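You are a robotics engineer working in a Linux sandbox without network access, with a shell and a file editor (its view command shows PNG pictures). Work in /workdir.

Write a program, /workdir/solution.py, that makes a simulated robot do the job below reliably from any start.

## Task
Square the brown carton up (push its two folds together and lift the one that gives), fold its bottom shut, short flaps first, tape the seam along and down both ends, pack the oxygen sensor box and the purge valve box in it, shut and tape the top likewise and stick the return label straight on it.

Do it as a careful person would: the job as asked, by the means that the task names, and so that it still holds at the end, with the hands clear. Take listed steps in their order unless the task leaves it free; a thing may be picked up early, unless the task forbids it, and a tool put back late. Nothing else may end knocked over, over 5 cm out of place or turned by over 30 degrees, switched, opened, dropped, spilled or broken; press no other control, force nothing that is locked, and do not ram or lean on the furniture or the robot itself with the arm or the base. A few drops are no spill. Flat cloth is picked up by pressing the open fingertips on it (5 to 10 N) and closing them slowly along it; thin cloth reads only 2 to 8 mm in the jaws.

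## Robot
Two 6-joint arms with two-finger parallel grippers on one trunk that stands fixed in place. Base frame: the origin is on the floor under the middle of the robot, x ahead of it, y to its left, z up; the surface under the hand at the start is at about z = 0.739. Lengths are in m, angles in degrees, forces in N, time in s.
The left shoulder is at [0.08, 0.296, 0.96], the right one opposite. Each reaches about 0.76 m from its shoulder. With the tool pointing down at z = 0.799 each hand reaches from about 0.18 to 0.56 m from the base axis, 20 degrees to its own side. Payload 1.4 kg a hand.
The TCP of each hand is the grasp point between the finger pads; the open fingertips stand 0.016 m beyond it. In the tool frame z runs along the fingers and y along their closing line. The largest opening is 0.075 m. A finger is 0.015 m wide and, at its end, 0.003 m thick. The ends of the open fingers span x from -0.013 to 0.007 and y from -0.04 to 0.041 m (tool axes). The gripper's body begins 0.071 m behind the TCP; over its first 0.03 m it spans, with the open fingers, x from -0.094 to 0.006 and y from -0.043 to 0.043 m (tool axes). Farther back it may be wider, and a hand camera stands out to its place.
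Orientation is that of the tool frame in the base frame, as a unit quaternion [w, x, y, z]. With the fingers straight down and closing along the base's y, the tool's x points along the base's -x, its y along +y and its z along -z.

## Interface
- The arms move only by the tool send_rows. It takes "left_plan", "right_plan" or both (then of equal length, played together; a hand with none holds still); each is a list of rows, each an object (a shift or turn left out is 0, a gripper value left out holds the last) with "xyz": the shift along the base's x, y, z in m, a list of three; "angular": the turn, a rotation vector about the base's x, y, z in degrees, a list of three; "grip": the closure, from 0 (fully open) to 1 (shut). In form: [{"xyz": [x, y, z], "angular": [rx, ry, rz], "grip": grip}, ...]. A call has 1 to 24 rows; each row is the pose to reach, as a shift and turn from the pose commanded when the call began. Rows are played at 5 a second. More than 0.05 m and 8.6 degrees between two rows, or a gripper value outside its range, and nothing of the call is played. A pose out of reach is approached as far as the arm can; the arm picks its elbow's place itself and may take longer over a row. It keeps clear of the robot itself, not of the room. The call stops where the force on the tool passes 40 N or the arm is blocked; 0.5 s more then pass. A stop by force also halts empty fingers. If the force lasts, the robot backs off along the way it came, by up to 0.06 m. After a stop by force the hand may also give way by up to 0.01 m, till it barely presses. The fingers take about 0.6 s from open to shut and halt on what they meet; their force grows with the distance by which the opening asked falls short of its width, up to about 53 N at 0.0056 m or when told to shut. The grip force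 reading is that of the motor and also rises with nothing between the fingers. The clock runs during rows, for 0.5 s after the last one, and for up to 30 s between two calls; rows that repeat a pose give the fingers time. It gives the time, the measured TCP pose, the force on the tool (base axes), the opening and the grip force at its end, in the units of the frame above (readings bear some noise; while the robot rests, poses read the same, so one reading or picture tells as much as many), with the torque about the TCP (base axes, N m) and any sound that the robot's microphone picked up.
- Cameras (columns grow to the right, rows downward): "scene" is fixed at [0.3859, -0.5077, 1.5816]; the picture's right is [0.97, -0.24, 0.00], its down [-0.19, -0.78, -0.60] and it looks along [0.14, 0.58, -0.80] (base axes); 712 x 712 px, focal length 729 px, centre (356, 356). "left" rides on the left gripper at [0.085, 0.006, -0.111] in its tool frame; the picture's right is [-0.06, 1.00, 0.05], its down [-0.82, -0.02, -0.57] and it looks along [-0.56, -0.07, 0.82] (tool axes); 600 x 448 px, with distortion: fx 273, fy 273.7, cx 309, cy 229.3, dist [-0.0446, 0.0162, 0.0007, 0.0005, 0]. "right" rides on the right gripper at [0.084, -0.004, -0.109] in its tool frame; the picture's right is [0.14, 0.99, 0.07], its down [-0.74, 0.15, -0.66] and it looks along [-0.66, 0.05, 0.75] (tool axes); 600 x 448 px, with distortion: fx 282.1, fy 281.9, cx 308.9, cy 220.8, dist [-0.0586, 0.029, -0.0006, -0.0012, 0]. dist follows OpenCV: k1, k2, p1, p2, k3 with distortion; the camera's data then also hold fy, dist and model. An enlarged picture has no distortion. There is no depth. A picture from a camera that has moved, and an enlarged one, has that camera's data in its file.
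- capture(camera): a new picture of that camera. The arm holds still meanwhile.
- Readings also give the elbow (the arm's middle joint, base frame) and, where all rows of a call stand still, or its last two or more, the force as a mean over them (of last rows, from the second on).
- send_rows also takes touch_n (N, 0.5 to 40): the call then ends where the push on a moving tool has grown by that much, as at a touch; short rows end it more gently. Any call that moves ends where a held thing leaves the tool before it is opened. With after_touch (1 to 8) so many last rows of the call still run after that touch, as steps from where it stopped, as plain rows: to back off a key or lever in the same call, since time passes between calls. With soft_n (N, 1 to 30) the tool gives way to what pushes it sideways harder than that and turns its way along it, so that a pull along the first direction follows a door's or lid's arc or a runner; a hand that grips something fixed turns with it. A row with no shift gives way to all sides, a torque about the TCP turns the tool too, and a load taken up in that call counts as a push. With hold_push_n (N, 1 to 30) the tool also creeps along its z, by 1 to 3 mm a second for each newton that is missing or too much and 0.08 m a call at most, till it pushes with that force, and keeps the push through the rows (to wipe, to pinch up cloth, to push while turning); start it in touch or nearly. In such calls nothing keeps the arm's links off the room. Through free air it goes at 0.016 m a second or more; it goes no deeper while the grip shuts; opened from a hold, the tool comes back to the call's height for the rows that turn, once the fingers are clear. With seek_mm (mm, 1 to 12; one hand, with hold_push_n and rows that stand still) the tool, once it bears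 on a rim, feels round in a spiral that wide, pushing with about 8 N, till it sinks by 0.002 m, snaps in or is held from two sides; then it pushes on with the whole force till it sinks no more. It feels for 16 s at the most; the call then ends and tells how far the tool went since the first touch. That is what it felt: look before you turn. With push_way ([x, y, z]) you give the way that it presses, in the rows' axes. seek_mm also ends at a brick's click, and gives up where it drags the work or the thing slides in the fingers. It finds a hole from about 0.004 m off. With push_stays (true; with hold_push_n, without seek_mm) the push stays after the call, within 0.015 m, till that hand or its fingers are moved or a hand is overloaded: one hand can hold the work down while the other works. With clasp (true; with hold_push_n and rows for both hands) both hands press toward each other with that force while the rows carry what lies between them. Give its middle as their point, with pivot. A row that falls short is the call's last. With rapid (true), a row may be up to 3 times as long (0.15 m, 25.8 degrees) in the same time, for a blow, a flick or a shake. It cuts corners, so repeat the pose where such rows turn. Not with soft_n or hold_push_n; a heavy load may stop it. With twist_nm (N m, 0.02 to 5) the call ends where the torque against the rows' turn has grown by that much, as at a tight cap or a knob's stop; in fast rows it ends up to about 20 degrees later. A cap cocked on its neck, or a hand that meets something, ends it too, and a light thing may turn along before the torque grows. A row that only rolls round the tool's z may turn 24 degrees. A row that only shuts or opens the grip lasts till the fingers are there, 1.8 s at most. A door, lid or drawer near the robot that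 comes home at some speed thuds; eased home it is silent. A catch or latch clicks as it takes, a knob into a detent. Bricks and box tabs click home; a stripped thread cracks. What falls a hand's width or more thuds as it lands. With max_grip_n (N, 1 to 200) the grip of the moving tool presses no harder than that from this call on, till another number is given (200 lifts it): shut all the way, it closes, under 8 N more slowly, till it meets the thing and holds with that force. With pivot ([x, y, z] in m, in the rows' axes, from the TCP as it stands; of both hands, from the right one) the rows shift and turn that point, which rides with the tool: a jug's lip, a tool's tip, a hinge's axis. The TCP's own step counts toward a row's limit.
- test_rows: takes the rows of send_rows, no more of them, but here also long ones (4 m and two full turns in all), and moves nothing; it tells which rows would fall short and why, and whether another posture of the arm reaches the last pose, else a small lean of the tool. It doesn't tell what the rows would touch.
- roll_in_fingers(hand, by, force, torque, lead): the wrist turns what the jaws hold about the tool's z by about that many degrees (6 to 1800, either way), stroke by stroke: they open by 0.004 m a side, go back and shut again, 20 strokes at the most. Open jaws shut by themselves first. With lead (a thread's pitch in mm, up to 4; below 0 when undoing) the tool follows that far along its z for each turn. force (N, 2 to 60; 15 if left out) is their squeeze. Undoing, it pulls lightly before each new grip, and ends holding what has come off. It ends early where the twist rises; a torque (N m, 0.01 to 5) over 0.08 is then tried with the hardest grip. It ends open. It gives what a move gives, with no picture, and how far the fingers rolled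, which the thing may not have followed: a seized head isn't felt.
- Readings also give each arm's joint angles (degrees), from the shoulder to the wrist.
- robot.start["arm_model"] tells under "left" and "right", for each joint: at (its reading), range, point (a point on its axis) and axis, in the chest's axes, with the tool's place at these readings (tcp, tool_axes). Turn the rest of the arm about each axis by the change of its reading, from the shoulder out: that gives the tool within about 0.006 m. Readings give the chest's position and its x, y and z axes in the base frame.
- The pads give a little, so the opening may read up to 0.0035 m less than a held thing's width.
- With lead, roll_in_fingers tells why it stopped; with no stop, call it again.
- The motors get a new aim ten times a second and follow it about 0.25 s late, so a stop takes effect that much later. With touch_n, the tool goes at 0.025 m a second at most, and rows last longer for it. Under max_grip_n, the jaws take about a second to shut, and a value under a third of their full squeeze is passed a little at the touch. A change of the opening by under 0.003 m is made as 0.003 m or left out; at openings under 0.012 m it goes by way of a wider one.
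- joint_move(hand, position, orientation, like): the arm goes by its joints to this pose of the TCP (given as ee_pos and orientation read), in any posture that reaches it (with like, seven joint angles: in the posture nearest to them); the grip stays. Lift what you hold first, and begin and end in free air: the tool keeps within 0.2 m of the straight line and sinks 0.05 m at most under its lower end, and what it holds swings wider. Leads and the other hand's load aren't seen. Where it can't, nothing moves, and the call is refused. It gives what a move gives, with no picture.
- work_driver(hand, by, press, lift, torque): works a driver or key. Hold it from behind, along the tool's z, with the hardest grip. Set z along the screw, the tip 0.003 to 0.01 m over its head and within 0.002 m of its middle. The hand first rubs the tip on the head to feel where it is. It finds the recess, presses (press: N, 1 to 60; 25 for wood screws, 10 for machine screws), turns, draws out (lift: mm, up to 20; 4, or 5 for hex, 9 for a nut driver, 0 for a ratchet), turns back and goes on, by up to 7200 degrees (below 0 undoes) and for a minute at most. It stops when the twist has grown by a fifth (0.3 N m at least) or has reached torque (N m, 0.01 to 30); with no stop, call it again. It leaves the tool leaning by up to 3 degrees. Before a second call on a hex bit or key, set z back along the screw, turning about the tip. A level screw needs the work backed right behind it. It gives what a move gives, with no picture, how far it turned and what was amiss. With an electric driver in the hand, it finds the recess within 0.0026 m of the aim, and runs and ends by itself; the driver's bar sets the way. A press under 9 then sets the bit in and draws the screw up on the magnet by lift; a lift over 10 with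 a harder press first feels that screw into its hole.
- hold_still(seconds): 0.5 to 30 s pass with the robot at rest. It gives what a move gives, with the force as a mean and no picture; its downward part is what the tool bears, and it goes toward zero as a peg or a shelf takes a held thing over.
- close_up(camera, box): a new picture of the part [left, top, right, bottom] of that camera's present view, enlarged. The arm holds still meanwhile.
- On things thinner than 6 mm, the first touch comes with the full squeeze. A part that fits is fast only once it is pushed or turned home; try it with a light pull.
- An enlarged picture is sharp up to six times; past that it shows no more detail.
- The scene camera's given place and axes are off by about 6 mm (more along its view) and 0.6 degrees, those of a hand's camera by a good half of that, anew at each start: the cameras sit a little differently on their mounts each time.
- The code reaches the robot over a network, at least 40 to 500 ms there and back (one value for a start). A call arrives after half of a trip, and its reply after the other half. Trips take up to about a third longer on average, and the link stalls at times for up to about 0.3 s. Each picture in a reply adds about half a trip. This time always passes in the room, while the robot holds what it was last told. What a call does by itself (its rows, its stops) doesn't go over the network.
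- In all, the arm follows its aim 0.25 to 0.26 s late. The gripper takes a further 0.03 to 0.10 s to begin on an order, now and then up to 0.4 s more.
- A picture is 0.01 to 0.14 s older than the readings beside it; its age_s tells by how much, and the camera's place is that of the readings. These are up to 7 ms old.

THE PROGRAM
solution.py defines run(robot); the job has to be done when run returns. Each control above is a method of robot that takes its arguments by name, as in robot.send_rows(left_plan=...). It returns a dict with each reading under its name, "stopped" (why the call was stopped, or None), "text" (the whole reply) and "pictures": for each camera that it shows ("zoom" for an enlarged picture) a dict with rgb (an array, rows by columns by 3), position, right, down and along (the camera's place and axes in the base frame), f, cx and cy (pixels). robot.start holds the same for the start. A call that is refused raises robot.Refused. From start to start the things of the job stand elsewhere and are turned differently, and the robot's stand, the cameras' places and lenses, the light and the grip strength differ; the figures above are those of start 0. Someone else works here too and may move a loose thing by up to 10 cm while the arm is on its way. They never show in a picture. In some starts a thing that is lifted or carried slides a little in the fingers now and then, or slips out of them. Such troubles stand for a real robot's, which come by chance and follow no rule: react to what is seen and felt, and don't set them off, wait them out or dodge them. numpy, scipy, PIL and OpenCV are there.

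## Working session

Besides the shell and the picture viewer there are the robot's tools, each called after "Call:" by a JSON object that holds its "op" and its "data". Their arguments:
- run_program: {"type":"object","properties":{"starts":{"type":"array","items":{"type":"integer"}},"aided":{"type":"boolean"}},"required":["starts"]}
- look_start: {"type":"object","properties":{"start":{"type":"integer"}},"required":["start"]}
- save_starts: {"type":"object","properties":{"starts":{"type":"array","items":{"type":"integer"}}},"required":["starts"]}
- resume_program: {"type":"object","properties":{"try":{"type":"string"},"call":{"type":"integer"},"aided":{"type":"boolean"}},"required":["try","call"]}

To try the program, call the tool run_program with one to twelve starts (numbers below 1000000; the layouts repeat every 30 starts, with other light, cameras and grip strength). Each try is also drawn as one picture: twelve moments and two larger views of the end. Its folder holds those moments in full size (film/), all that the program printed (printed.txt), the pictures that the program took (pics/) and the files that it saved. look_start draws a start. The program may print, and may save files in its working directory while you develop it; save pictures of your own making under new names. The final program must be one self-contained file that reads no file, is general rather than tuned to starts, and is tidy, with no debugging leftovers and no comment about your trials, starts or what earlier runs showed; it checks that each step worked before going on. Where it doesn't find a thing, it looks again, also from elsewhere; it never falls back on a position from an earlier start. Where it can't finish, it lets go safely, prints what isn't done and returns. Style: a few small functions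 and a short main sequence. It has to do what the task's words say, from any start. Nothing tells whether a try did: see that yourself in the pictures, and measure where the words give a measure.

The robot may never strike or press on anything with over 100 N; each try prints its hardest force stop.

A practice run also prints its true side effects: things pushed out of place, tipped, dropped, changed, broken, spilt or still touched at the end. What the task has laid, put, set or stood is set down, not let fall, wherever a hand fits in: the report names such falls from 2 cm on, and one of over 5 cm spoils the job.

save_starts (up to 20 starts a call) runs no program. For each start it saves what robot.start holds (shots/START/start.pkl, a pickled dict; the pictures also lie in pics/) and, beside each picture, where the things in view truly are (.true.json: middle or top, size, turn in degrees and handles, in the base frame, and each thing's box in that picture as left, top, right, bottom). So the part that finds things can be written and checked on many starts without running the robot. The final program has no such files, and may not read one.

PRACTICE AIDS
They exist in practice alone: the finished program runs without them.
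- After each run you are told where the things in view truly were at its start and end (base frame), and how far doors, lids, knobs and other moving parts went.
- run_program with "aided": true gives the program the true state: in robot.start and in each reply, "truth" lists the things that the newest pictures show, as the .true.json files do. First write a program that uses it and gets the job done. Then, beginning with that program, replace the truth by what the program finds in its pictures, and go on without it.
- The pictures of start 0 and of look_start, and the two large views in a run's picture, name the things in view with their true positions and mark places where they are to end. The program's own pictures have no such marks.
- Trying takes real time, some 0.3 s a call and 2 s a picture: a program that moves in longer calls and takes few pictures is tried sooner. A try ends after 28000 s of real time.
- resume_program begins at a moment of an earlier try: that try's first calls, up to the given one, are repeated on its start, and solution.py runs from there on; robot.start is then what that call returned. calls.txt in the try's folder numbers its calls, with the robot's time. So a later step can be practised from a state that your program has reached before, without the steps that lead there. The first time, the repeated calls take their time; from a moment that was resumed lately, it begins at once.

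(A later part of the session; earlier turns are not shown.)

```bash
cd /workdir && cat src/c2_shapes.py src/f_plan.py src/g2_room.py src/g_bench.py
```

```text
# -------------------------------------------------------------------- shapes

BOARD, LONG, SHORT, DEEP, FLAP, SLOT = 0.0035, 0.24, 0.17, 0.101, 0.0865, 0.007
FRONT, RIGHT, BACK, LEFT = range(4)
BOXES = {"green": vec(0.0435, 0.0255, 0.0215), "blue": vec(0.061, 0.0215, 0.0185)}
GUN, FEEDER, LABEL = vec(0.154, 0.063, 0.029), vec(0.059, 0.06, 0.0375), vec(0.057, 0.038, 0.0002)
GUN_RED = [(pose((-0.0865, -0.0175, 0)), vec(0.064, 0.0095, 0.0147))] \
    + [(pose((0.037, 0.01, 0.026), rot(Z, angle)), vec(0.0375, 0.01, 0.0005)) for angle in range(0, 180, 30)]
LABEL_WHITE = [(pose(-0.0105 * X), vec(0.0485, 0.038, 0.0002))]


def tube_middle(opening):
    """The carton's frame, from the outside of its front wall: x along that wall, y away from the working end, z inwards."""
    return pose(BOARD * Z + SHORT / 2 * vec(cosd(opening), 0, sind(opening)))


def wall_frames(opening):
    """The middle of each wall in the carton's frame: x along the wall, y along the tube, z inwards."""
    rise = SHORT * vec(cosd(opening), 0, sind(opening))
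    a, b = (-LONG * X - rise) / 2, (LONG * X - rise) / 2
    creases = (a, b, b + rise, a + rise, a)
    return [pose((creases[k] + creases[k + 1]) / 2, rot(-Y, angle)) @ pose(-BOARD / 2 * Z)
            for k, angle in enumerate((0, opening, 180, 180 + opening))]


def flap_frame(walls, end, side, angle):
    """On a flap's crease: x along it, y as on its wall while it is unfolded, z inwards."""
    return walls[side] @ pose(end * (DEEP / 2 - BOARD * (side % 2)) * Y, rot(X, end * angle))


def carton_blocks(frame, opening, flaps=np.zeros(8)):
    walls, blocks = wall_frames(opening), []
    for side, span in enumerate((LONG, SHORT, LONG, SHORT)):
        blocks.append((frame @ walls[side], vec(span, DEEP, BOARD) / 2))
        for end, angle in ((-1, flaps[side]), (1, flaps[4 + side])):
            blocks.append((frame @ flap_frame(walls, end, side, angle) @ pose(end * FLAP / 2 * Y),
                           vec(span - SLOT, FLAP, BOARD) / 2))
    return blocks


def corners(low, high):
    return np.array([(x, y, z) for x in (low[0], high[0]) for y in (low[1], high[1]) for z in (low[2], high[2])])


def dots(blocks):
    """Points that fill the blocks."""
    grids = [vec(*np.meshgrid(*(np.linspace(-h, h, int(h / 0.02) + 1 + (h > 0.005)) for h in half))) for _, half in blocks]
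    return np.concatenate([apply(T, grid.reshape(-1, 3)) for (T, _), grid in zip(blocks, grids)])


def arm_hulls(hand, q, width):
    """The arm as convex pieces, each given by its corners."""
    frames = link_frames(hand, q)
    sections = ((0.016, -0.007, 0.003), (-0.024, -0.04, 0.011), (-0.056, -0.09, 0.027))
    hand_pieces = [[(x, side * (width / 2 + y), z) for z, back, thick in sections[k:k + 2]
                    for x in (back, 0.007) for y in (0, thick)] for side in (-1, 1) for k in (0, 1)]
    hand_pieces += [corners((-0.094, -0.047, -0.09), (0.007, 0.047, -0.055)),
                    corners((-0.076, -0.032, -0.2), (-0.012, 0.032, -0.09)),
                    corners((-0.02, -0.008, -0.13), (0.08, 0.008, -0.114)),
                    corners((0.072, -0.018, -0.135), (0.104, 0.018, -0.103))]
    return [apply(frames[6], piece) for piece in hand_pieces] + [
        apply(frames[3], corners((-0.035, -0.04, -0.035), (0.108, 0.04, 0.1))),
        apply(frames[2], corners((-0.04, -0.04, 0.0), (0.25, 0.04, 0.095))),
        apply(frames[1], corners((-0.04, -0.045, -0.04), (0.04, 0.045, 0.3)))]


# ------------------------------------------------------------------ planning

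FINGER_BALLS = ((0, 0.011, 0.003), (0.001, -0.001, 0.005), (-0.013, -0.001, 0.005), (0, -0.015, 0.006), (-0.013, -0.015, 0.006),
                (-0.026, -0.015, 0.006), (-0.002, -0.03, 0.009), (-0.021, -0.03, 0.009), (-0.04, -0.03, 0.009),
                (-0.006, -0.05, 0.014), (-0.035, -0.05, 0.014), (-0.064, -0.05, 0.014))
LINK_BALLS = {6: [(x, y, -0.074, 0.02) for x in (-0.012, -0.044, -0.076) for y in (-0.029, 0, 0.029)]
              + [(-0.044, 0, z, 0.033) for z in (-0.11, -0.14, -0.172)]
              + [(x, 0, -0.122, 0.01) for x in (0, 0.02, 0.04, 0.06)] + [(0.088, 0, -0.119, 0.022)],
              3: [(0.074, 0, 0.07, 0.038), (0.03, 0, 0.05, 0.035), (0, 0, 0, 0.045)],
              2: [(x, 0, 0.06, 0.04) for x in (0.06, 0.11, 0.16, 0.2)] + [(0, 0, 0, 0.1)],
              1: [(0, 0, z, 0.05) for z in (0.12, 0.2)]}
TRUNK = [(pose((0, 0, 0.88)), vec(0.15, 0.42, 0.04)), (pose((0, 0, 0.45)), vec(0.08, 0.08, 0.45))]
ARM_GAP = 0.01


def arm_balls(hand, q, width, held=()):
    """The arm as balls: their middles and radii. The fingers' come first, from their ends on."""
    frames = link_frames(hand, q)
    fingers = [(x, side * (width / 2 + 0.8 * r), z, r) for x, z, r in FINGER_BALLS for side in (-1, 1)]
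    groups = [(6, fingers)] + list(LINK_BALLS.items()) + [(6, held)] * (len(held) > 0)
    middles = [spread_out(frames[link], np.array(balls)[:, :3]) for link, balls in groups]
    return np.concatenate(middles, axis=-2), np.concatenate([np.array(balls)[:, 3] for _, balls in groups])


def gaps(middles, radii, blocks, balls=None):
    """How far each ball is from the nearest of the blocks and of the other balls."""
    points = middles.reshape(-1, 3).T.astype(np.float32)
    nearest = np.ones(points.shape[1], np.float32)
    for T, half in blocks:
        back = inv(T).astype(np.float32)
        out = abs(back[:3, :3] @ points + back[:3, 3:]) - half.astype(np.float32)[:, None]
        nearest = np.minimum(nearest, np.sqrt(np.sum(np.maximum(out, 0) ** 2, 0)) + np.minimum(out.max(0), 0))
    if balls is not None:
        others, sizes = (a[balls[1] > 0.008].astype(np.float32) for a in balls)
        squares = np.sum(others ** 2, 1)[:, None] - 2 * others @ points + np.sum(points ** 2, 0)
        nearest = np.minimum(nearest, np.min(np.sqrt(abs(squares)) - sizes[:, None], 0) - ARM_GAP)
    return nearest.reshape(middles.shape[:-1]) - radii


def risk(hand, T, blocks, balls=None, width=0.0, held=(), touching=6, margin=0.0):
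    """0 for poses that are well within reach and clear; 1 where a joint is at its limit or the arm touches."""
    q, spare = solve_joints(hand, T)
    middles, radii = arm_balls(hand, q, width, held)
    lack = np.maximum(0, 1 - (gaps(middles, radii, blocks + TRUNK, balls) - margin) / np.clip(radii, 0.005, 0.022))[..., touching:]
    return np.maximum(0, 1.3 - spare / 10) ** 2 + lack.max(-1) ** 2 + 0.02 * (np.sum(lack ** 2, -1) + (q[..., 5] / 100) ** 2)


def leaning(lean_x, lean_y, roll):
    """Tool axes: fingers down and camera toward the robot, rolled, then the fingers' ends swung along x and y."""
    return from_turn(vec(lean_y, -lean_x, 0)) @ rot(Z, roll) @ aim(-Z, -X)


def fingertip(point, R):
    return pose(point - R @ FINGER_END, R)


def smoothest(options, costs, turn):
    """One of the orientations for each step, so that their costs and the turns between them add up to the least."""
    total, routes = costs[0], np.arange(len(costs[0]))[:, None]
    for before, now, cost in zip(options, options[1:], costs[1:]):
        sums = total + (3 - now.reshape(-1, 9) @ before.reshape(-1, 9).T) / np.radians(turn) ** 2
        total, routes = cost + sums.min(1), np.c_[routes[sums.argmin(1)], np.arange(len(cost))]
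    return [option[k] for option, k in zip(options, routes[total.argmin()])]


def plan_stroke(hand, points, scenes, wish, turn=60):
    """Poses that lead the shut fingertips along points, clear of the blocks and balls that `scenes` has for each."""
    dice = np.random.default_rng(0)
    options = [leaning(*dice.uniform((-40, -90, -170), (100, 90, 170), (1500, 3)).T)] * len(points)
    for scatter in (16, 10, 6, 3, 0):
        stops = [fingertip(point, option) for point, option in zip(points, options)]
        costs = [risk(hand, T, *scene) + wish(T, k) for k, (T, scene) in enumerate(zip(stops, scenes))]
        best = smoothest(options, costs, turn)
        nudges = from_turn(np.r_[np.zeros((1, 3)), dice.normal(size=(200, 3)) * scatter])
        options = [nudges @ R for R in best]
    return [fingertip(point, R) for point, R in zip(points, best)]


def plan_way(hand, start, goal, blocks, balls, width, held=()):
    """Poses that lead through free air from one pose to another."""
    a, b = solve_joints(hand, start)[0], solve_joints(hand, goal)[0]
    even = np.linspace(0, 1, int(np.clip(abs(b - a).max() / 4, 10, 26)))[1:-1, None]
    shares = even - 0.08 * np.sin(2 * np.pi * even)

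    def way(x):
        bow = (x * abs(x) * vec(40, 45, 45, 45, 45, 45, 15, 18, 18, 20, 20, 20))[..., None, :]
        return tool_pose(hand, a + shares * (b - a) + np.sin(np.pi * even) * bow[..., :6] + np.sin(2 * np.pi * even) * bow[..., 6:])

    def risks(T):
        return risk(hand, T, blocks, balls, width, held, 0, 0.015 * np.sin(np.pi * even))

    def cost(x):
        T = way(x)
        ends = np.broadcast_to([start[:3, 3], goal[:3, 3]], (len(x), 2, 3))
        strides = length(np.diff(np.concatenate([ends[:, :1], T[..., :3, 3], ends[:, 1:]], 1), axis=1))
        return length(risks(T)) + 0.12 * np.sum(x ** 4, 1) + 4 * np.sum(strides ** 2, 1)

    T = way(np.zeros(12))
    if risks(T).max() > 0.25:
        T = way(search(cost, -np.ones(12), np.ones(12), 100, 8))
    return list(T) + [goal]


# ------------------------------------------- looking round and making room

LOOKOUTS = (((-25, 32, 68, 81, 9, 42), (25, 20, 94, 79, 12, 54)),
            ((-45, -22, 131, 25, -18, 99), (13, 8, 53, 80, -35, 106)),
            ((-48, -2, 92, 79, -46, 78), (-36, -2, 134, 29, -52, 51)),
            ((22, -14, 95, 79, 4, 73), (-44, 22, 112, 42, -54, 33)),
            ((-31, 31, 82, 81, -26, -7), (17, 28, 75, 80, -3, -43)),
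            ((3, 8, 133, 11, 51, -89), (20, -12, 72, 80, 50, -101)),
            ((0, 15, 54, 77, 54, -105), (54, -12, 120, 42, 53, -77)),
            ((-25, 0, 100, 80, 0, -10), (-15, 0, 100, 80, 0, 10)))


def survey(arms):
    """Looks at the table from many sides, which also shows the arms' errors, and finds the things on it."""
    views = []
    for postures in LOOKOUTS:
        arms.swing(dict(left=1, right=1), **{hand: tool_pose(hand, vec(*q)) for hand, q in zip(HANDS, postures)})
        views += [View(arms, hand) for hand in HANDS]
    calibration, flat = Calibration(arms, views), [(tube_middle(0), vec((LONG + SHORT) / 2, DEEP / 2 + FLAP, BOARD))]
    front = calibration.level_on(locate(views, "brown", flat, pose((0.45, -0.15, 0.74), rot(Z, -90)), 0.4, (-50, 0, 50))[0])
    balance_colours(arms, views, front)
    bench = Bench(arms, front, table_edges(views, front[2, 3]))
    foot = locate(views, "pale", [(pose(0.03 * X), vec(0.03, 0.215, 0))], pose((0.75, -0.15, bench.level)), 0.33, (-30, 30))[0]
    bench.things["leaflet"] = foot @ turned(Y, -60) @ pose((0.15, 0, -0.02)), vec(0.15, 0.22, 0.02)
    for name, half, hand, height in (("green", BOXES["green"], "left", 0), ("blue", BOXES["blue"], "left", 0),
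                                     ("label", LABEL, "left", 2 * FEEDER[2]), ("gun", GUN, "right", 0)):
        bench.things[name] = pose((0.5, 0.35 * SIDE[hand] - 0.2, bench.level + height + half[2])), half
        bench.find(name, hand, views, 0.4)
    bench.things["feeder"] = bench.things["label"][0] @ pose((0.026, 0, -FEEDER[2])), FEEDER
    bench.spots = Spots(bench)
    return bench


def choose_spot(bench, cartons, wish, slack, inset, awkward=lambda frames: 0):
    """Where the carton, in all these shapes, has room and is that far in on the table. `wish` tells where the arms
    work best: distance and bearing from the left arm's foot, and heading; `slack` how much each of them may differ."""
    points = dots([block for carton in cartons for block in carton.blocks()])
    fixtures = [bench.things[name] for name in ("leaflet", "feeder", "label")]

    def placed(x):
        distance, bearing, turn = np.moveaxis(wish + x * slack, -1, 0)
        return pose(arm_foot("left") * (1, 1, 0) + vec(distance * cosd(bearing), distance * sind(bearing), bench.level), rot(Z, turn))

    def cost(x):
        room = gaps(spread_out(placed(x), points), 0, fixtures).min(-1)
        lacks = np.maximum(0, [0.035 - room, inset - bench.inside(placed(x)[:, :3, 3])])
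        return np.sum(x ** 2, 1) + np.sum((lacks / 0.012) ** 2, 0) + 5 * awkward(placed(x))

    x = search(cost, (-4, -4, -4), (4, 4, 4), 100)
    return placed(x) @ cartons[0].frame


class Spots:
    """Where the carton is to be for each part of the job, and the room that it takes there."""

    def __init__(self, bench):
        flat = Carton(tube_middle(2))
        tube = Carton(turned(X, -90), 90).at_height(0)
        lying, upright = (Carton(turned(X, tilt), 90, np.repeat((0, 90), 4)).at_height(0) for tilt in (0, -90))
        self.flat = choose_spot(bench, [flat, flat.opened(136)], vec(0.56, -41, -98), vec(0.07, 10, 12), 0.14, opening_risk)
        self.bottom_up = choose_spot(bench, [tube], vec(0.55, -46.5, -55), vec(0.02, 4, 6), 0.1)
        self.lying = choose_spot(bench, [lying], vec(0.57, -44, -90), vec(0.025, 5, 10), 0.1)
        self.top_up = choose_spot(bench, [upright], vec(0.48, -45, -63), vec(0.012, 4, 5), 0.09)
        self.room = flat.moved(self.flat).opened(136).blocks() + [(self.flat @ pose((0.26, -0.03, 0)), vec(0.06, 0.1, 0.1))] + [
            (frame @ carton.bulk()[0], carton.bulk()[1]) for carton, frame in
            ((flat, bench.carton.frame), (flat, self.flat), (tube, self.bottom_up), (lying, self.lying), (upright, self.top_up))]


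def crowding(bench, name, frame, margin, others=True):
    """0 where a thing is well on the table and that far from the carton's room and from the other things."""
    blocks = bench.spots.room + [block for other, block in bench.things.items() if others and other != name]
    points = dots([(np.eye(4), bench.things[name][1])])
    balls = GUN_BALLS if name == "gun" else np.c_[points, np.zeros(len(points))]
    room = gaps(spread_out(frame, balls[:, :3]), balls[:, 3], blocks).min(-1)
    return np.sum((np.maximum(0, [margin - room, 0.07 - bench.inside(frame[..., :3, 3])]) / 0.02) ** 2, 0)


def free_place(bench, name, margin, low, high, awkward):
    """A place for a thing between two bounds for x, y and heading: free, handy and not far from where it is."""
    frame, half = bench.things[name]

    def placed(x):
        return pose(vec(x[..., 0], x[..., 1], bench.level + half[2]), rot(Z, x[..., 2]))

    x = search(lambda x: crowding(bench, name, placed(x), margin) + awkward(placed(x)) + length(x[:, :2] - frame[:2, 3]), low, high)
    return placed(x)


# ------------------------------------------------- what is known of the work

NAMES = dict(green="purge valve box", blue="oxygen sensor box", gun="tape gun", label="return label")
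SIDES = ((-0.4, 0, 1), (0.4, 0.3, 1), (-1, -0.3, 0.8))


class Carton:
    def __init__(self, frame, opening=2.0, flaps=np.zeros(8)):
        self.frame, self.opening, self.flaps = frame, opening, np.array(flaps, float)

    def blocks(self):
        return carton_blocks(self.frame, self.opening, self.flaps)

    def moved(self, frame):
        return Carton(frame, self.opening, self.flaps)

    def reversed(self):
        """The same carton with its other end as the one to work on."""
        return Carton(self.frame @ turned(X, 180), 180 - self.opening, self.flaps[[6, 5, 4, 7, 2, 1, 0, 3]])

    def tumbled(self):
        """The carton on each of the three other sides that it may roll onto."""
        return [self.moved(self.frame @ turned(X, angle)).at_height(self.lowest()) for angle in (90, 180, 270)]

    def front(self):
        return self.frame @ inv(tube_middle(self.opening))

    def opened(self, opening):
        """The lying carton with its walls raised to that angle."""
        return Carton(self.front() @ tube_middle(opening), opening, self.flaps)

    def face(self):
        """The middle of the working end when it is shut: x along the seam, z outwards."""
        return self.frame @ turned(X, 90) @ pose((DEEP + BOARD) / 2 * Z)

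    def folded(self, sides, angle):
        carton = self.moved(self.frame)
        carton.flaps[:4][list(sides)] = angle
        return carton

    def is_shut(self):
        return min(self.flaps[[FRONT, BACK]]) > 78

    def hinge(self, side, angle):
        return self.frame @ flap_frame(wall_frames(self.opening), -1, side, angle)

    def on_flap(self, side, angle, radius, off=0.0):
        """A point over the outside of a flap at the working end."""
        return apply(self.hinge(side, angle), (0, -radius, -BOARD / 2 - off))

    def balance(self):
        """Its centre of mass, in its own frame."""
        blocks = carton_blocks(np.eye(4), self.opening, self.flaps)
        return np.average([T[:3, 3] for T, _ in blocks], axis=0, weights=[half.prod() for _, half in blocks])

    def bulk(self):
        """One block around all of it, in its own frame."""
        points = dots(carton_blocks(np.eye(4), self.opening, self.flaps))
        return pose((points.min(0) + points.max(0)) / 2), np.ptp(points, axis=0) / 2

    def lowest(self):
        return min(T[2, 3] - abs(T[2, :3]) @ half for T, half in self.blocks())

    def at_height(self, z):
        return self.moved(shifted(self.frame, (z - self.lowest()) * Z))


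def match_carton(views, guess):
    """Fits the carton from a guess on: the share that fits and the carton."""
    def shaped(x):
        walls = Carton(nudged(guess.frame, x), guess.opening + x[4], guess.flaps).at_height(guess.lowest() + x[2])
        return Carton(walls.frame, walls.opening, guess.flaps + x[5:])

    flat, shut = guess.opening < 10, np.repeat(np.all(guess.flaps.reshape(2, 4) == 90, 1), 4)
    spread = np.r_[0.03, 0.03, 0.002, 10, 0.1 if flat or shut.any() else 10, np.where(shut | flat, 0.1, 3)]
    x, share = fit_shape(views, lambda x: shaped(x).blocks(), np.zeros(13), spread, "brown", (24, 16, 10, 6, 4, 3))
    x[2], x[5:] = 0, np.where(abs(x[5:]) < 6, 0, x[5:])
    return share, shaped(x)


def read_flaps(views, carton):
    """Tries the flaps of the working end at all angles and keeps those at which their edges show best."""
    def support(side, angle):
        blocks = carton.folded([side], angle).blocks()
        edges = [find_edges(view, blocks, "brown", 3) for view in views]
        return np.sum(1 / (1 + (edge_misses(views, edges, blocks) / 2) ** 2)) - 0.35 * sum(len(edge[0]) for edge in edges) \
            - min(8, abs(angle - carton.flaps[side]))

    for side in (FRONT, BACK, LEFT, RIGHT):
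        if side == LEFT and carton.is_shut():
            break
        carton = carton.folded([side], max([carton.flaps[side], *range(0, 125, 4)], key=lambda angle: support(side, angle)))
    return carton


class Bench:
    """The table with the things on it, and the arms' ways between them."""

    def __init__(self, arms, front, edges):
        self.arms, self.level, self.edges = arms, front[2, 3], edges
        self.carton, self.things, self.homes, self.loads = Carton(front @ tube_middle(2)), {}, {}, {}

    def blocks(self, carton=None, without=()):
        table = (pose((0.75, -0.2, self.level - 0.05)), vec(0.55, 1, 0.05))
        gone = [*without, *(name for name, _ in self.loads.values())]
        return [table] + [block for name, block in self.things.items() if name not in gone] + (carton or self.carton).blocks()

    def inside(self, points):
        """How far points are from the table's nearest edge."""
        return np.min([apply(inv(edge), points)[..., 0] for edge in self.edges], 0)

    def balls(self, hand, *poses):
        """The arm with what it holds, where it is or at all of these poses."""
        arm = self.arms[hand]
        middles, radii = arm_balls(hand, solve_joints(hand, np.array(poses or [arm.goal]))[0], arm.width, arm.held)
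        return middles.reshape(-1, 3), np.tile(radii, len(middles))

    def go(self, hand, T, closure=None):
        arm = self.arms[hand]
        if solve_joints(hand, T)[1] < -8:
            raise Failed(f"the {hand} hand does not reach that far")
        way = plan_way(hand, arm.goal, T, self.blocks(), self.balls(OTHER[hand]), arm.width, arm.held)
        self.arms.move(0.22, 40, None if closure is None else {hand: closure}, **{hand: way})
        self.arms.settle(hand)

    def withdraw(self, *hands):
        """Lifts hands off what they press on and takes them out of the way."""
        for hand in hands:
            if self.arms[hand].push.any():
                self.arms.move(**{hand: self.arms[hand].goal})
                self.arms.move(**{hand: shifted(self.arms[hand].goal, 0.04 * Z)})
            self.go(hand, tool_pose(hand, vec(20 * SIDE[hand], -10, 100, 70, 0, 0)))

    def turn_to(self, hand, point, side, distance):
        """Aims the hand's camera at a point, from that side of it as far as the arm can."""
        mount, blocks, other = self.arms[hand].mount, self.blocks(), self.balls(OTHER[hand])
        blocks = [(T, half + 0.02) for T, half in blocks]

        def cost(q):
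            T = tool_pose(hand, q)
            sight = point - (T @ mount)[:, :3, 3]
            return risk(hand, T, blocks, other, 0.0, self.arms[hand].held, 0) + 30 * (length(sight) - distance) ** 2 \
                + 8 * (1 - np.sum((T @ mount)[:, :3, :3] @ unit((0, -0.3, 1)) * unit(sight), 1)) + (1 + unit(sight) @ unit(side))

        self.go(hand, tool_pose(hand, search(cost, (-80, -40, 30, -60, -75, -105), (80, 70, 150, 80, 75, 105))))

    def look(self, hand, point, side, distance=0.36):
        self.turn_to(hand, point, side, distance)
        return View(self.arms, hand)

    def find(self, name, hand, views, radius=0.2):
        """Finds a thing in the views, around where it was; else the hand looks for it from other sides."""
        frame, half = self.things[name]
        sectors = range(0, 360, 60) if name == "gun" else (-60, 0, 60)
        for side in [None] * bool(views) + list(SIDES):
            views = views + [self.look(hand, frame[:3, 3], side)] if side else views
            matches = [match_thing(views, name, frame, half)]
            fallen = [(shifted(frame, (self.level + size[2] - frame[2, 3]) * Z), size) for size in (half, half[[0, 2, 1]])]
            for near, size in [(frame, half)] + fallen * (name in BOXES):
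                if best_of(matches)[0] < 0.6:
                    roughs = locate(views, *looks_of(name, size), near, radius, sectors)[:3]
                    matches += [match_thing(views, name, rough, size) for rough in roughs]
            if best_of(matches)[0] > 0.52:
                self.things[name] = best_of(matches)[1:]
                return
        raise Failed(f"the {NAMES[name]} is not to be seen")

    def see_carton(self, *others):
        """Looks how the carton lies: as it is thought to, or in one of the other ways. A surprise gets more looks."""
        views, guesses = [], [self.carton, *others]
        for side in SIDES:
            for hand in HANDS:
                self.turn_to(hand, self.carton.frame[:3, 3], vec(*side) + 0.5 * SIDE[hand] * Y, 0.4)
            views += [View(self.arms, hand) for hand in HANDS]
            matches = [match_carton(views, self.carton)]
            for guess in guesses if matches[0][0] < 0.65 else []:
                roughs = [guess.frame] + locate(views, "brown", [guess.bulk()], guess.frame, 0.25, (-60, 0, 60))
                matches += [match_carton(views, guess.moved(rough)) for rough in roughs]
            carton = match_carton(views, best_of(matches)[1])[1]
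            share, carton = match_carton(views, read_flaps(views, carton) if carton.frame[2, 1] < -0.9 else carton)
            if share > 0.5 and (side == SIDES[-1] or abs(carton.flaps - self.carton.flaps).max() < 15):
                self.carton = carton
                return
        raise Failed("the carton is not to be seen")

    def reach_for(self, name, hand, plan, height, closure):
        """Brings the hand down on a thing, and follows if that has been moved meanwhile; gives the grasp."""
        for _ in range(4):
            grasp = plan()
            self.go(hand, shifted(self.things[name][0] @ grasp, height * Z), closure)
            self.find(name, hand, [View(self.arms, hand)])
            pick = self.things[name][0] @ grasp
            if close_to(self.arms[hand].goal, shifted(pick, height * Z), 0.012, 6):
                self.arms.move(0.08, **{hand: [shifted(pick, 0.8 * height * Z), pick]})
                return grasp
        raise Failed(f"the {NAMES[name]} is out of reach")

    def take(self, name, hand, grasp, width, force):
        self.loads[hand] = name, grasp
        if abs(self.arms.grip(hand, 1, max_grip_n=force) - width) > 0.3 * width:
            self.release(hand, self.things[name][0], 0.075)
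            raise Failed(f"the hand did not get hold of the {NAMES[name]}")

    def release(self, hand, place, width):
        name = self.loads.pop(hand)[0]
        self.things[name] = place, self.things[name][1]
        self.arms[hand].carry()
        self.arms.move(**{hand: self.arms[hand].goal})
        self.arms.grip(hand, 1 - width / 0.075, max_grip_n=200)
```

```bash
cd /workdir && cat src/h0_open.py src/h_turn.py src/i_flaps.py
```

```text
# ---------------------------------------------------- squaring the carton up

LOWER_FINGER = FINGER_END - 0.025 * Y


def slide_carton(bench, goal):
    """Presses a fingertip of either hand on the flat carton and slides it."""
    arms, paths, beside, down = bench.arms, {}, None, dict(left=-5 * Z, right=-5 * Z)
    frames = [blend(bench.carton.frame, goal, share) for share in np.linspace(0, 1, 4)]
    for hand in HANDS:
        points = [apply(frame, (-0.13 * SIDE[hand], -0.01, 0.003)) for frame in frames]
        paths[hand] = plan_stroke(hand, points, [(bench.blocks(), beside)] * 4, lambda T, k: 1 + T[:, 2, 2], 25)
        beside = bench.balls(hand, *paths[hand])
    for hand in HANDS:
        bench.go(hand, shifted(paths[hand][0], 0.03 * Z), 1)
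    arms.move(0.05, **{hand: paths[hand][0] for hand in HANDS})
    arms.press(**down)
    arms.move(0.06, 20, push=down, **paths)
    ends = {hand: path[-1] for hand, path in paths.items()}
    for _ in range(2):
        lags = {hand: (apply(T, FINGER_END) - arms[hand].tip()) * (1, 1, 0) for hand, T in ends.items()}
        arms.move(0.06, push=down, **{hand: shifted(arms[hand].goal, lag) for hand, lag in lags.items()})
    arms.move(0.06, **ends)
    arms.move(**{hand: shifted(T, 0.04 * Z) for hand, T in ends.items()})
    bench.carton = bench.carton.moved(goal)
    bench.see_carton()


def on_ledge(front, across, height, lean=30):
    return front @ fingertip(vec(0.025, across, height), rot(X, lean) @ aim(-Z, -X))


def at_fold(front, along, height, lean=45):
    """The open right hand with the end of its lower finger there."""
    return front @ pose((along, -0.035, height), rot(Y, lean) @ aim(-Z, -Y)) @ pose(-LOWER_FINGER)


def on_wall(front, angle):
    along, _, height = vec(0.117, 0, BOARD) + rot(Y, -angle) @ (0.158, 0, -BOARD)
    return at_fold(front, along, height, np.interp(angle, (45, 90), (45, 55)))


def opening_risk(front):
    return sum(risk("left", on_ledge(front, *place), [], margin=0.005) for place in ((-0.13, 0.004, 16), (-0.15, 0.03))) \
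        + sum(risk("right", T, []) for T in (at_fold(front, 0.305, 0.03), on_wall(front, 45)))


def raise_walls(bench):
    """Holds the lower layer down by the ledge of its flap, pushes the right fold at the left one and lifts it, and
    holds it well past upright until the creases have set, so that the carton springs back to square."""
    arms, front, first = bench.arms, bench.carton.front(), bench.carton.opening
    bench.go("left", on_ledge(front, -0.15, 0.03), 1)
    arms.move(0.06, left=on_ledge(front, -0.148, 0.0075, 16))
    arms.move(0.03, left=on_ledge(front, -0.129, 0.0075, 16))
    arms.move(0.005, 15, push=dict(left=front[:3, :3] @ (0, 2, -8)), left=on_ledge(front, -0.131, 0.004, 16))
    arms.move(0.005, 15, push=dict(left=front[:3, :3] @ (0, 3, -12)), left=on_ledge(front, -0.131, 0.004))
    bench.go("right", at_fold(front, 0.305, 0.03), 1 / 3)
    arms["right"].carry(end=LOWER_FINGER)
    arms.move(0.04, push=dict(right=-1.5 * Z), right=at_fold(front, 0.303, 0.002))
    arms.move(0.03, push=dict(right=-1.5 * Z - 3.5 * front[:3, 0]), right=at_fold(front, 0.285, 0.002))
    for angles in ((5,), (10, 20, 30, 45)):
        arms.move(0.04, push=dict(right=-3 * front[:3, 0] * (first < 10)),
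                  right=[at_fold(front, 0.115 + SHORT * cosd(a), SHORT * sind(a) - 0.004) for a in angles])
    arms.move(0.12, right=[on_wall(front, angle) for angle in range(50, 141, 6)])
    arms.robot.hold_still(seconds=9)
    arms.move(0.12, right=[on_wall(front, angle) for angle in range(135, 40, -10)])
    arms["right"].carry()
    bench.carton = bench.carton.opened(90)
    arms.move(left=on_ledge(front, -0.13, 0.006))
    arms.move(0.08, grips=dict(right=1), left=on_ledge(front, -0.152, 0.03), right=arms["right"].goal)


def square_up(bench):
    bench.see_carton()
    for slack in (0.012, 0.015, 0.02):
        if bench.carton.opening < 10 and not close_to(bench.carton.frame, bench.spots.flat, slack, 300 * slack):
            slide_carton(bench, bench.spots.flat)
    raise_walls(bench)
    bench.see_carton(*(bench.carton.opened(angle) for angle in (2, 25, 55)))
    if bench.carton.opening < 82:
        raise Failed("the carton did not stay open")


# -------------------------------------------------------- turning the carton

SCOOP = 18.0


def carry_carton(bench, goal):
    """Lifts the carton between two fingertips, so that it swings as it is to stand, and sets it down in that frame."""
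    arms, carton = bench.arms, bench.carton
    pin = carton.balance() + 0.058 * goal[2, :3]
    end = carton.moved(goal).at_height(bench.level)
    tilt = wrap(angle_of(*goal[2, 1:3]) - angle_of(*carton.frame[2, 1:3]))
    stages = [carton.moved(carton.frame @ turned(X, share * tilt)).at_height(bench.level) for share in (0, 0.3, 0.6, 1)]
    start, stop = apply(carton.frame, pin), apply(end.frame, pin)
    heights = [apply(stage.frame, pin)[2] for stage in stages]
    top = max(heights) + 0.015
    points = [vec(*start[:2], z) for z in heights[:3] + [top]] + [vec(*stop[:2], top), stop]
    stages = [stage.moved(shifted(stage.frame, point - apply(stage.frame, pin))) for stage, point in zip(stages + [end, end], points)]
    stages[4:4] = [carton.moved(blend(stages[3].frame, stages[4].frame, share)) for share in (0.25, 0.5, 0.75)]
    scenes = [(bench.blocks(stage),) for stage in stages]
    inward = {hand: [SIDE[hand] * stage.frame[:3, 0] for stage in stages] for hand in HANDS}
    paths = {}
    for hand in HANDS:
        tips = [apply(stage.frame, pin - SIDE[hand] * (LONG / 2 + BOARD + 0.002) * X) for stage in stages]
        paths[hand] = plan_stroke(hand, tips, scenes, lambda T, k: 0.15 * (1 - T[:, :3, 2] @ inward[hand][k]), 25)

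    def tips_at(k, gap=0.0):
        return {hand: shifted(paths[hand][k], -gap * inward[hand][k]) for hand in HANDS}

    def squeeze(k):
        return {hand: 8 * inward[hand][k] for hand in HANDS}

    for hand, T in tips_at(0, 0.02).items():
        bench.go(hand, T, 1)
    arms.move(0.05, **tips_at(0))
    arms.move(push=squeeze(0), **tips_at(0))
    arms.move(0.07, push=squeeze(0), **{hand: path[1:4] for hand, path in paths.items()})
    arms.move(0.1, push=squeeze(8), **{hand: path[4:8] for hand, path in paths.items()})
    arms.move(0.05, push=squeeze(8), **tips_at(8))
    arms.move(**tips_at(8))
    arms.move(0.08, **tips_at(8, 0.03))
    bench.carton = end


def plan_pinch(bench, goal, hand):
    """Poses that scoop up the edge of the lying tube's upper flap and tip the tube over its far edge onto its end."""
    carton, edge = bench.carton, vec(0, -DEEP / 2 - FLAP, (SHORT + BOARD) / 2)
    end = carton.moved(goal).at_height(bench.level)

    def tipped(base, angle, about):
        stage = base.moved(base.frame @ pose(about, rot(X, angle)) @ pose(-about))
        return stage.at_height(bench.level)

    raised, leant = tipped(carton, -52, edge), tipped(end, 32, -edge)
    stages = [tipped(carton, -SCOOP, edge), raised] \
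        + [carton.moved(blend(raised.frame, leant.frame, share)).at_height(bench.level + 0.03) for share in (0, 0.5, 1)] \
        + [leant, tipped(end, 16, -edge), end]

    def poses(x):
        grasp = fingertip(edge + vec(x[..., 2], 0.028, 0), rot(Z, x[..., 0]) @ aim(Y, X) @ rot(Z, 180 * (x[..., 1] > 0)))
        path = [stage.frame @ grasp for stage in stages]
        return [shifted(path[0], apply(carton.frame, edge) - apply(stages[0].frame, edge))] + path + [path[-1] @ pose(-0.05 / cosd(x[..., :1]) * Z)]

    def cost(x):
        return sum(risk(hand, T, blocks, None, 0.03, (), 24) for T, blocks in zip(poses(x), scenes)) + (x[:, 0] / 150) ** 2 + (x[:, 2] / 0.06) ** 2

    scenes = [bench.blocks(stage) for stage in [carton] + stages + [end]]
    x = search(cost, (-65, -1, -0.03), (65, 1, 0.03), 80, 5)
    return poses(x)


def stand_on_end(bench):
    arms, carton, goal, hand = bench.arms, bench.carton, bench.spots.bottom_up, "left"
    path = plan_pinch(bench, goal, hand)
    slope = carton.frame[:3, :3] @ rot(X, -SCOOP)
    ready = shifted(path[0], 0.014 * slope[:, 2])
    bench.go(hand, shifted(ready, -0.05 * slope[:, 1]), 0.35)
    arms.move(0.08, **{hand: [ready, shifted(ready, 0.025 * Z)]})
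    arms.move(0.08, grips={hand: 1}, **{hand: shifted(path[0], 0.06 * Z)})
    arms.move(0.1, 30, **{hand: path[1:6]})
    arms.move(0.08, 25, **{hand: path[6:-1] + [shifted(path[-2], 0.022 * Z)] * 6 + [path[-2]]})
    arms.grip(hand, 0.6)
    arms.move(**{hand: path[-1]})
    bench.carton = carton.moved(goal).at_height(bench.level)
    bench.see_carton(carton)
    if bench.carton.frame[2, 1] > -0.9:
        raise Failed("the carton does not stand on its end")


def turn_over(bench):
    """Lays the carton on its side and then stands it on its bottom."""
    goal = bench.spots.top_up
    if bench.carton.flaps[FRONT] > 45:
        bench.carton = bench.carton.reversed()
    for _ in range(5):
        if close_to(bench.carton.frame, goal, 0.02, 8):
            return
        carry_carton(bench, bench.spots.lying if bench.carton.frame[2, 1] > 0.5 else goal)
        bench.see_carton(*bench.carton.tumbled())
    raise Failed("the carton could not be turned over")


# --------------------------------------------------------- folding the flaps

PUSH_OFF, CREASE_TORQUES = 0.005, (0.45, 0.3, 0.45, 0.3)


def plan_crease(bench, hand, square, side, most):
    """A pinch of a flap from above, in the frame of its crease, with which it can be tilted in that far."""
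    stages = ((bench.carton, 0, 0.05, 0.04), (bench.carton, 0, 0, 0.04), (square, most, 0, 0), (square, most / 2, 0.05, 0.04))

    def grasp(x):
        return fingertip(vec(x[..., 2], -0.06, 0), aim(x[..., :1] * X + Y, np.sign(x[..., 1:2]) * X))

    def cost(x):
        return x[:, 0] ** 2 + (x[:, 2] / 0.08) ** 2 + sum(
            risk(hand, carton.hinge(side, angle) @ shifted(grasp(x), -off * Y),
                 bench.blocks(carton.folded([side], angle)), None, width, (), 24) for carton, angle, off, width in stages)

    return grasp(search(cost, (-1.2, -1, -0.05), (1.2, 1, 0.05), 60, 4))


def crease(bench, hand, side, most):
    """Pinches a flap, draws the carton to its place by it and tilts it in, until it keeps half of that angle."""
    arms, carton, rest = bench.arms, bench.carton, bench.carton.flaps[side]
    square = Carton(bench.spots.top_up if carton.flaps[4] > 45 else bench.spots.bottom_up, 90, carton.flaps)
    grasp = plan_crease(bench, hand, square, side, most)
    bench.withdraw(OTHER[hand])
    bench.go(hand, carton.hinge(side, rest) @ pose(-0.05 * Y) @ grasp, 0.5)
    arms.move(0.1, **{hand: carton.hinge(side, rest) @ grasp})
    if arms.grip(hand, 1) < 0.001:
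        raise Failed("the hand missed the flap")
    arms.move(0.06, 20, **{hand: square.hinge(side, rest) @ grasp})
    arms.move(0.06, 30, push={hand: -5 * Z}, **{hand: list(square.hinge(side, np.linspace(rest, most, 7)) @ grasp)})
    arms.robot.hold_still(seconds=4)
    arms.move(0.06, 30, **{hand: list(square.hinge(side, most * vec(0.85, 0.7, 0.52)) @ grasp)})
    arms.grip(hand, 0.5)
    arms.move(**{hand: square.hinge(side, most / 2) @ pose(-0.05 * Y) @ grasp})
    bench.carton = square.folded([side], most / 2)
    bench.see_carton()


class Fold:
    """One hand's way over the outside of a flap, in its own half and clear of the other hand's fold."""

    def __init__(self, bench, hand, side, radius, last, beside=None, ending=None):
        self.hand, self.side, self.radius, self.torque = hand, side, radius, CREASE_TORQUES[side]
        self.carton = Carton(bench.carton.frame, 90, bench.carton.flaps)
        self.angle = self.rest = bench.carton.flaps[side]
        self.angles = np.linspace(18, last, round(last / 18))
        outward = -self.carton.hinge(side, 0)[:3, 2]

        def wish(T, k):
            middles, radii = arm_balls(hand, solve_joints(hand, T)[0], 0.0)
            own_half = np.min(((middles - self.carton.frame[:3, 3]) @ outward - radii)[..., :41], -1)
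            return np.maximum(0, 0.6 - own_half / 0.015) ** 2 + (ending(T) if ending and self.angles[k] == last else 0)

        scenes = [(bench.blocks(self.carton.folded((side, side - 2), angle)),
                   beside and bench.balls(beside.hand, beside.place(angle))) for angle in self.angles]
        self.path = plan_stroke(hand, [self.carton.on_flap(side, a, radius, PUSH_OFF) for a in self.angles], scenes, wish)

    def place(self, angle, off=PUSH_OFF):
        step = np.interp(angle, self.angles[[0, -1]], (0, len(self.path) - 1.001))
        lean = blend(self.path[int(step)], self.path[int(step) + 1], step % 1)[:3, :3]
        return fingertip(self.carton.on_flap(self.side, angle, self.radius, off), lean)

    def push(self):
        share = np.clip((self.angle - self.rest) / 14, 0, 1)
        return share * self.torque / self.radius * self.carton.hinge(self.side, self.angle)[:3, 2]

    def keeps_up(self, arms):
        """Learns how stiff the crease is from how far the fingertip lags."""
        lag = apply(self.place(self.angle), FINGER_END) - arms[self.hand].tip()
        usual = CREASE_TORQUES[self.side]
        self.torque = max(0.4 * usual, self.torque + 11 * lag @ self.carton.hinge(self.side, self.angle)[:3, 2])
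        if self.torque > 3.2 * usual or length(lag) > 0.04:
            raise Failed("a flap did not fold")
        return abs(lag @ self.carton.hinge(self.side, self.angle)[:3, 2]) < 0.006


def bend(bench, folds, last):
    """Leads both fingertips round their creases together, so that their pushes balance."""
    arms, first = bench.arms, min(fold.rest for fold in folds)
    for fold in folds:
        bench.go(fold.hand, fold.place(fold.rest, 0.035), 1)
    arms.move(0.06, **{fold.hand: fold.place(fold.rest, 0.008) for fold in folds})
    for angle in np.linspace(min(first + 5, last), last, int((last - first) / 9) + 1):
        for fold in folds:
            fold.angle = max(fold.angle, angle)
        for _ in range(4):
            arms.move(0.06, push={fold.hand: fold.push() for fold in folds},
                      **{fold.hand: fold.place(fold.angle) for fold in folds})
            if all([fold.keeps_up(arms) for fold in folds]):
                break


def fold_short_flaps(bench):
    """Bends them just so far past level that they spring back to level."""
    for side in (LEFT, RIGHT):
        if bench.carton.flaps[side] < 18:
            crease(bench, "right", side, 58)
    for last in (158, 167, 175):
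        left = Fold(bench, "left", LEFT, 0.06, last)
        right = Fold(bench, "right", RIGHT, 0.06, last, left)
        bend(bench, (left, right), last)
        bench.arms.robot.hold_still(seconds=5)
        for angles in ((140, 120, 100), (75, 50)):
            bench.arms.move(0.08, **{fold.hand: [fold.place(angle) for angle in angles] for fold in (left, right)})
        bench.carton = left.carton.folded((LEFT, RIGHT), 92)
        bench.see_carton()
        if min(bench.carton.flaps[[LEFT, RIGHT]]) > 86:
            return
    raise Failed("the short flaps do not stay down")


def fold_long_flaps(bench):
    """Folds them and leaves the left hand on them, a finger on either side of the seam."""
    for side in (BACK, FRONT):
        if bench.carton.flaps[side] < 12:
            crease(bench, "left", side, 41)
    arms, face = bench.arms, bench.carton.face()

    def hold(across, tilt):
        return face @ fingertip(vec(0, across, PUSH_OFF), rot(X, -tilt) @ aim(X - Z, -X))

    holding = arm_balls("left", solve_joints("left", hold(0, 0))[0], 0.03)
    left = Fold(bench, "left", BACK, 0.066, 90, None, lambda T: np.sum((T - hold(0.02, 20))[:, :3, :3] ** 2, (1, 2)))
    right = Fold(bench, "right", FRONT, 0.054, 90, left, lambda T: risk("right", T, [], holding))
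    bend(bench, (left, right), 90)
    bench.carton = bench.carton.folded(range(4), 90)
    arms.move(0.03, push=dict(left=left.push(), right=1.3 * right.push()), left=hold(0.016, 8), right=right.place(90))
    arms.move(0.08, push=dict(left=left.push()), grips=dict(left=0.6), left=hold(0, 8))
    arms.move(0.02, 15, push=dict(left=1.7 * left.push()), left=hold(0, 0), right=right.place(90))
    arms.move(0.1, right=shifted(right.place(90) @ pose(-0.05 * Z), 0.02 * Z))
    arms.press(left=-22 * Z)
    if not read_flaps([bench.look("right", apply(face, 0.06 * X), face[:3, :3] @ (1, -0.2, 0.8), 0.3)], bench.carton).is_shut():
        raise Failed("a long flap has sprung up")
```

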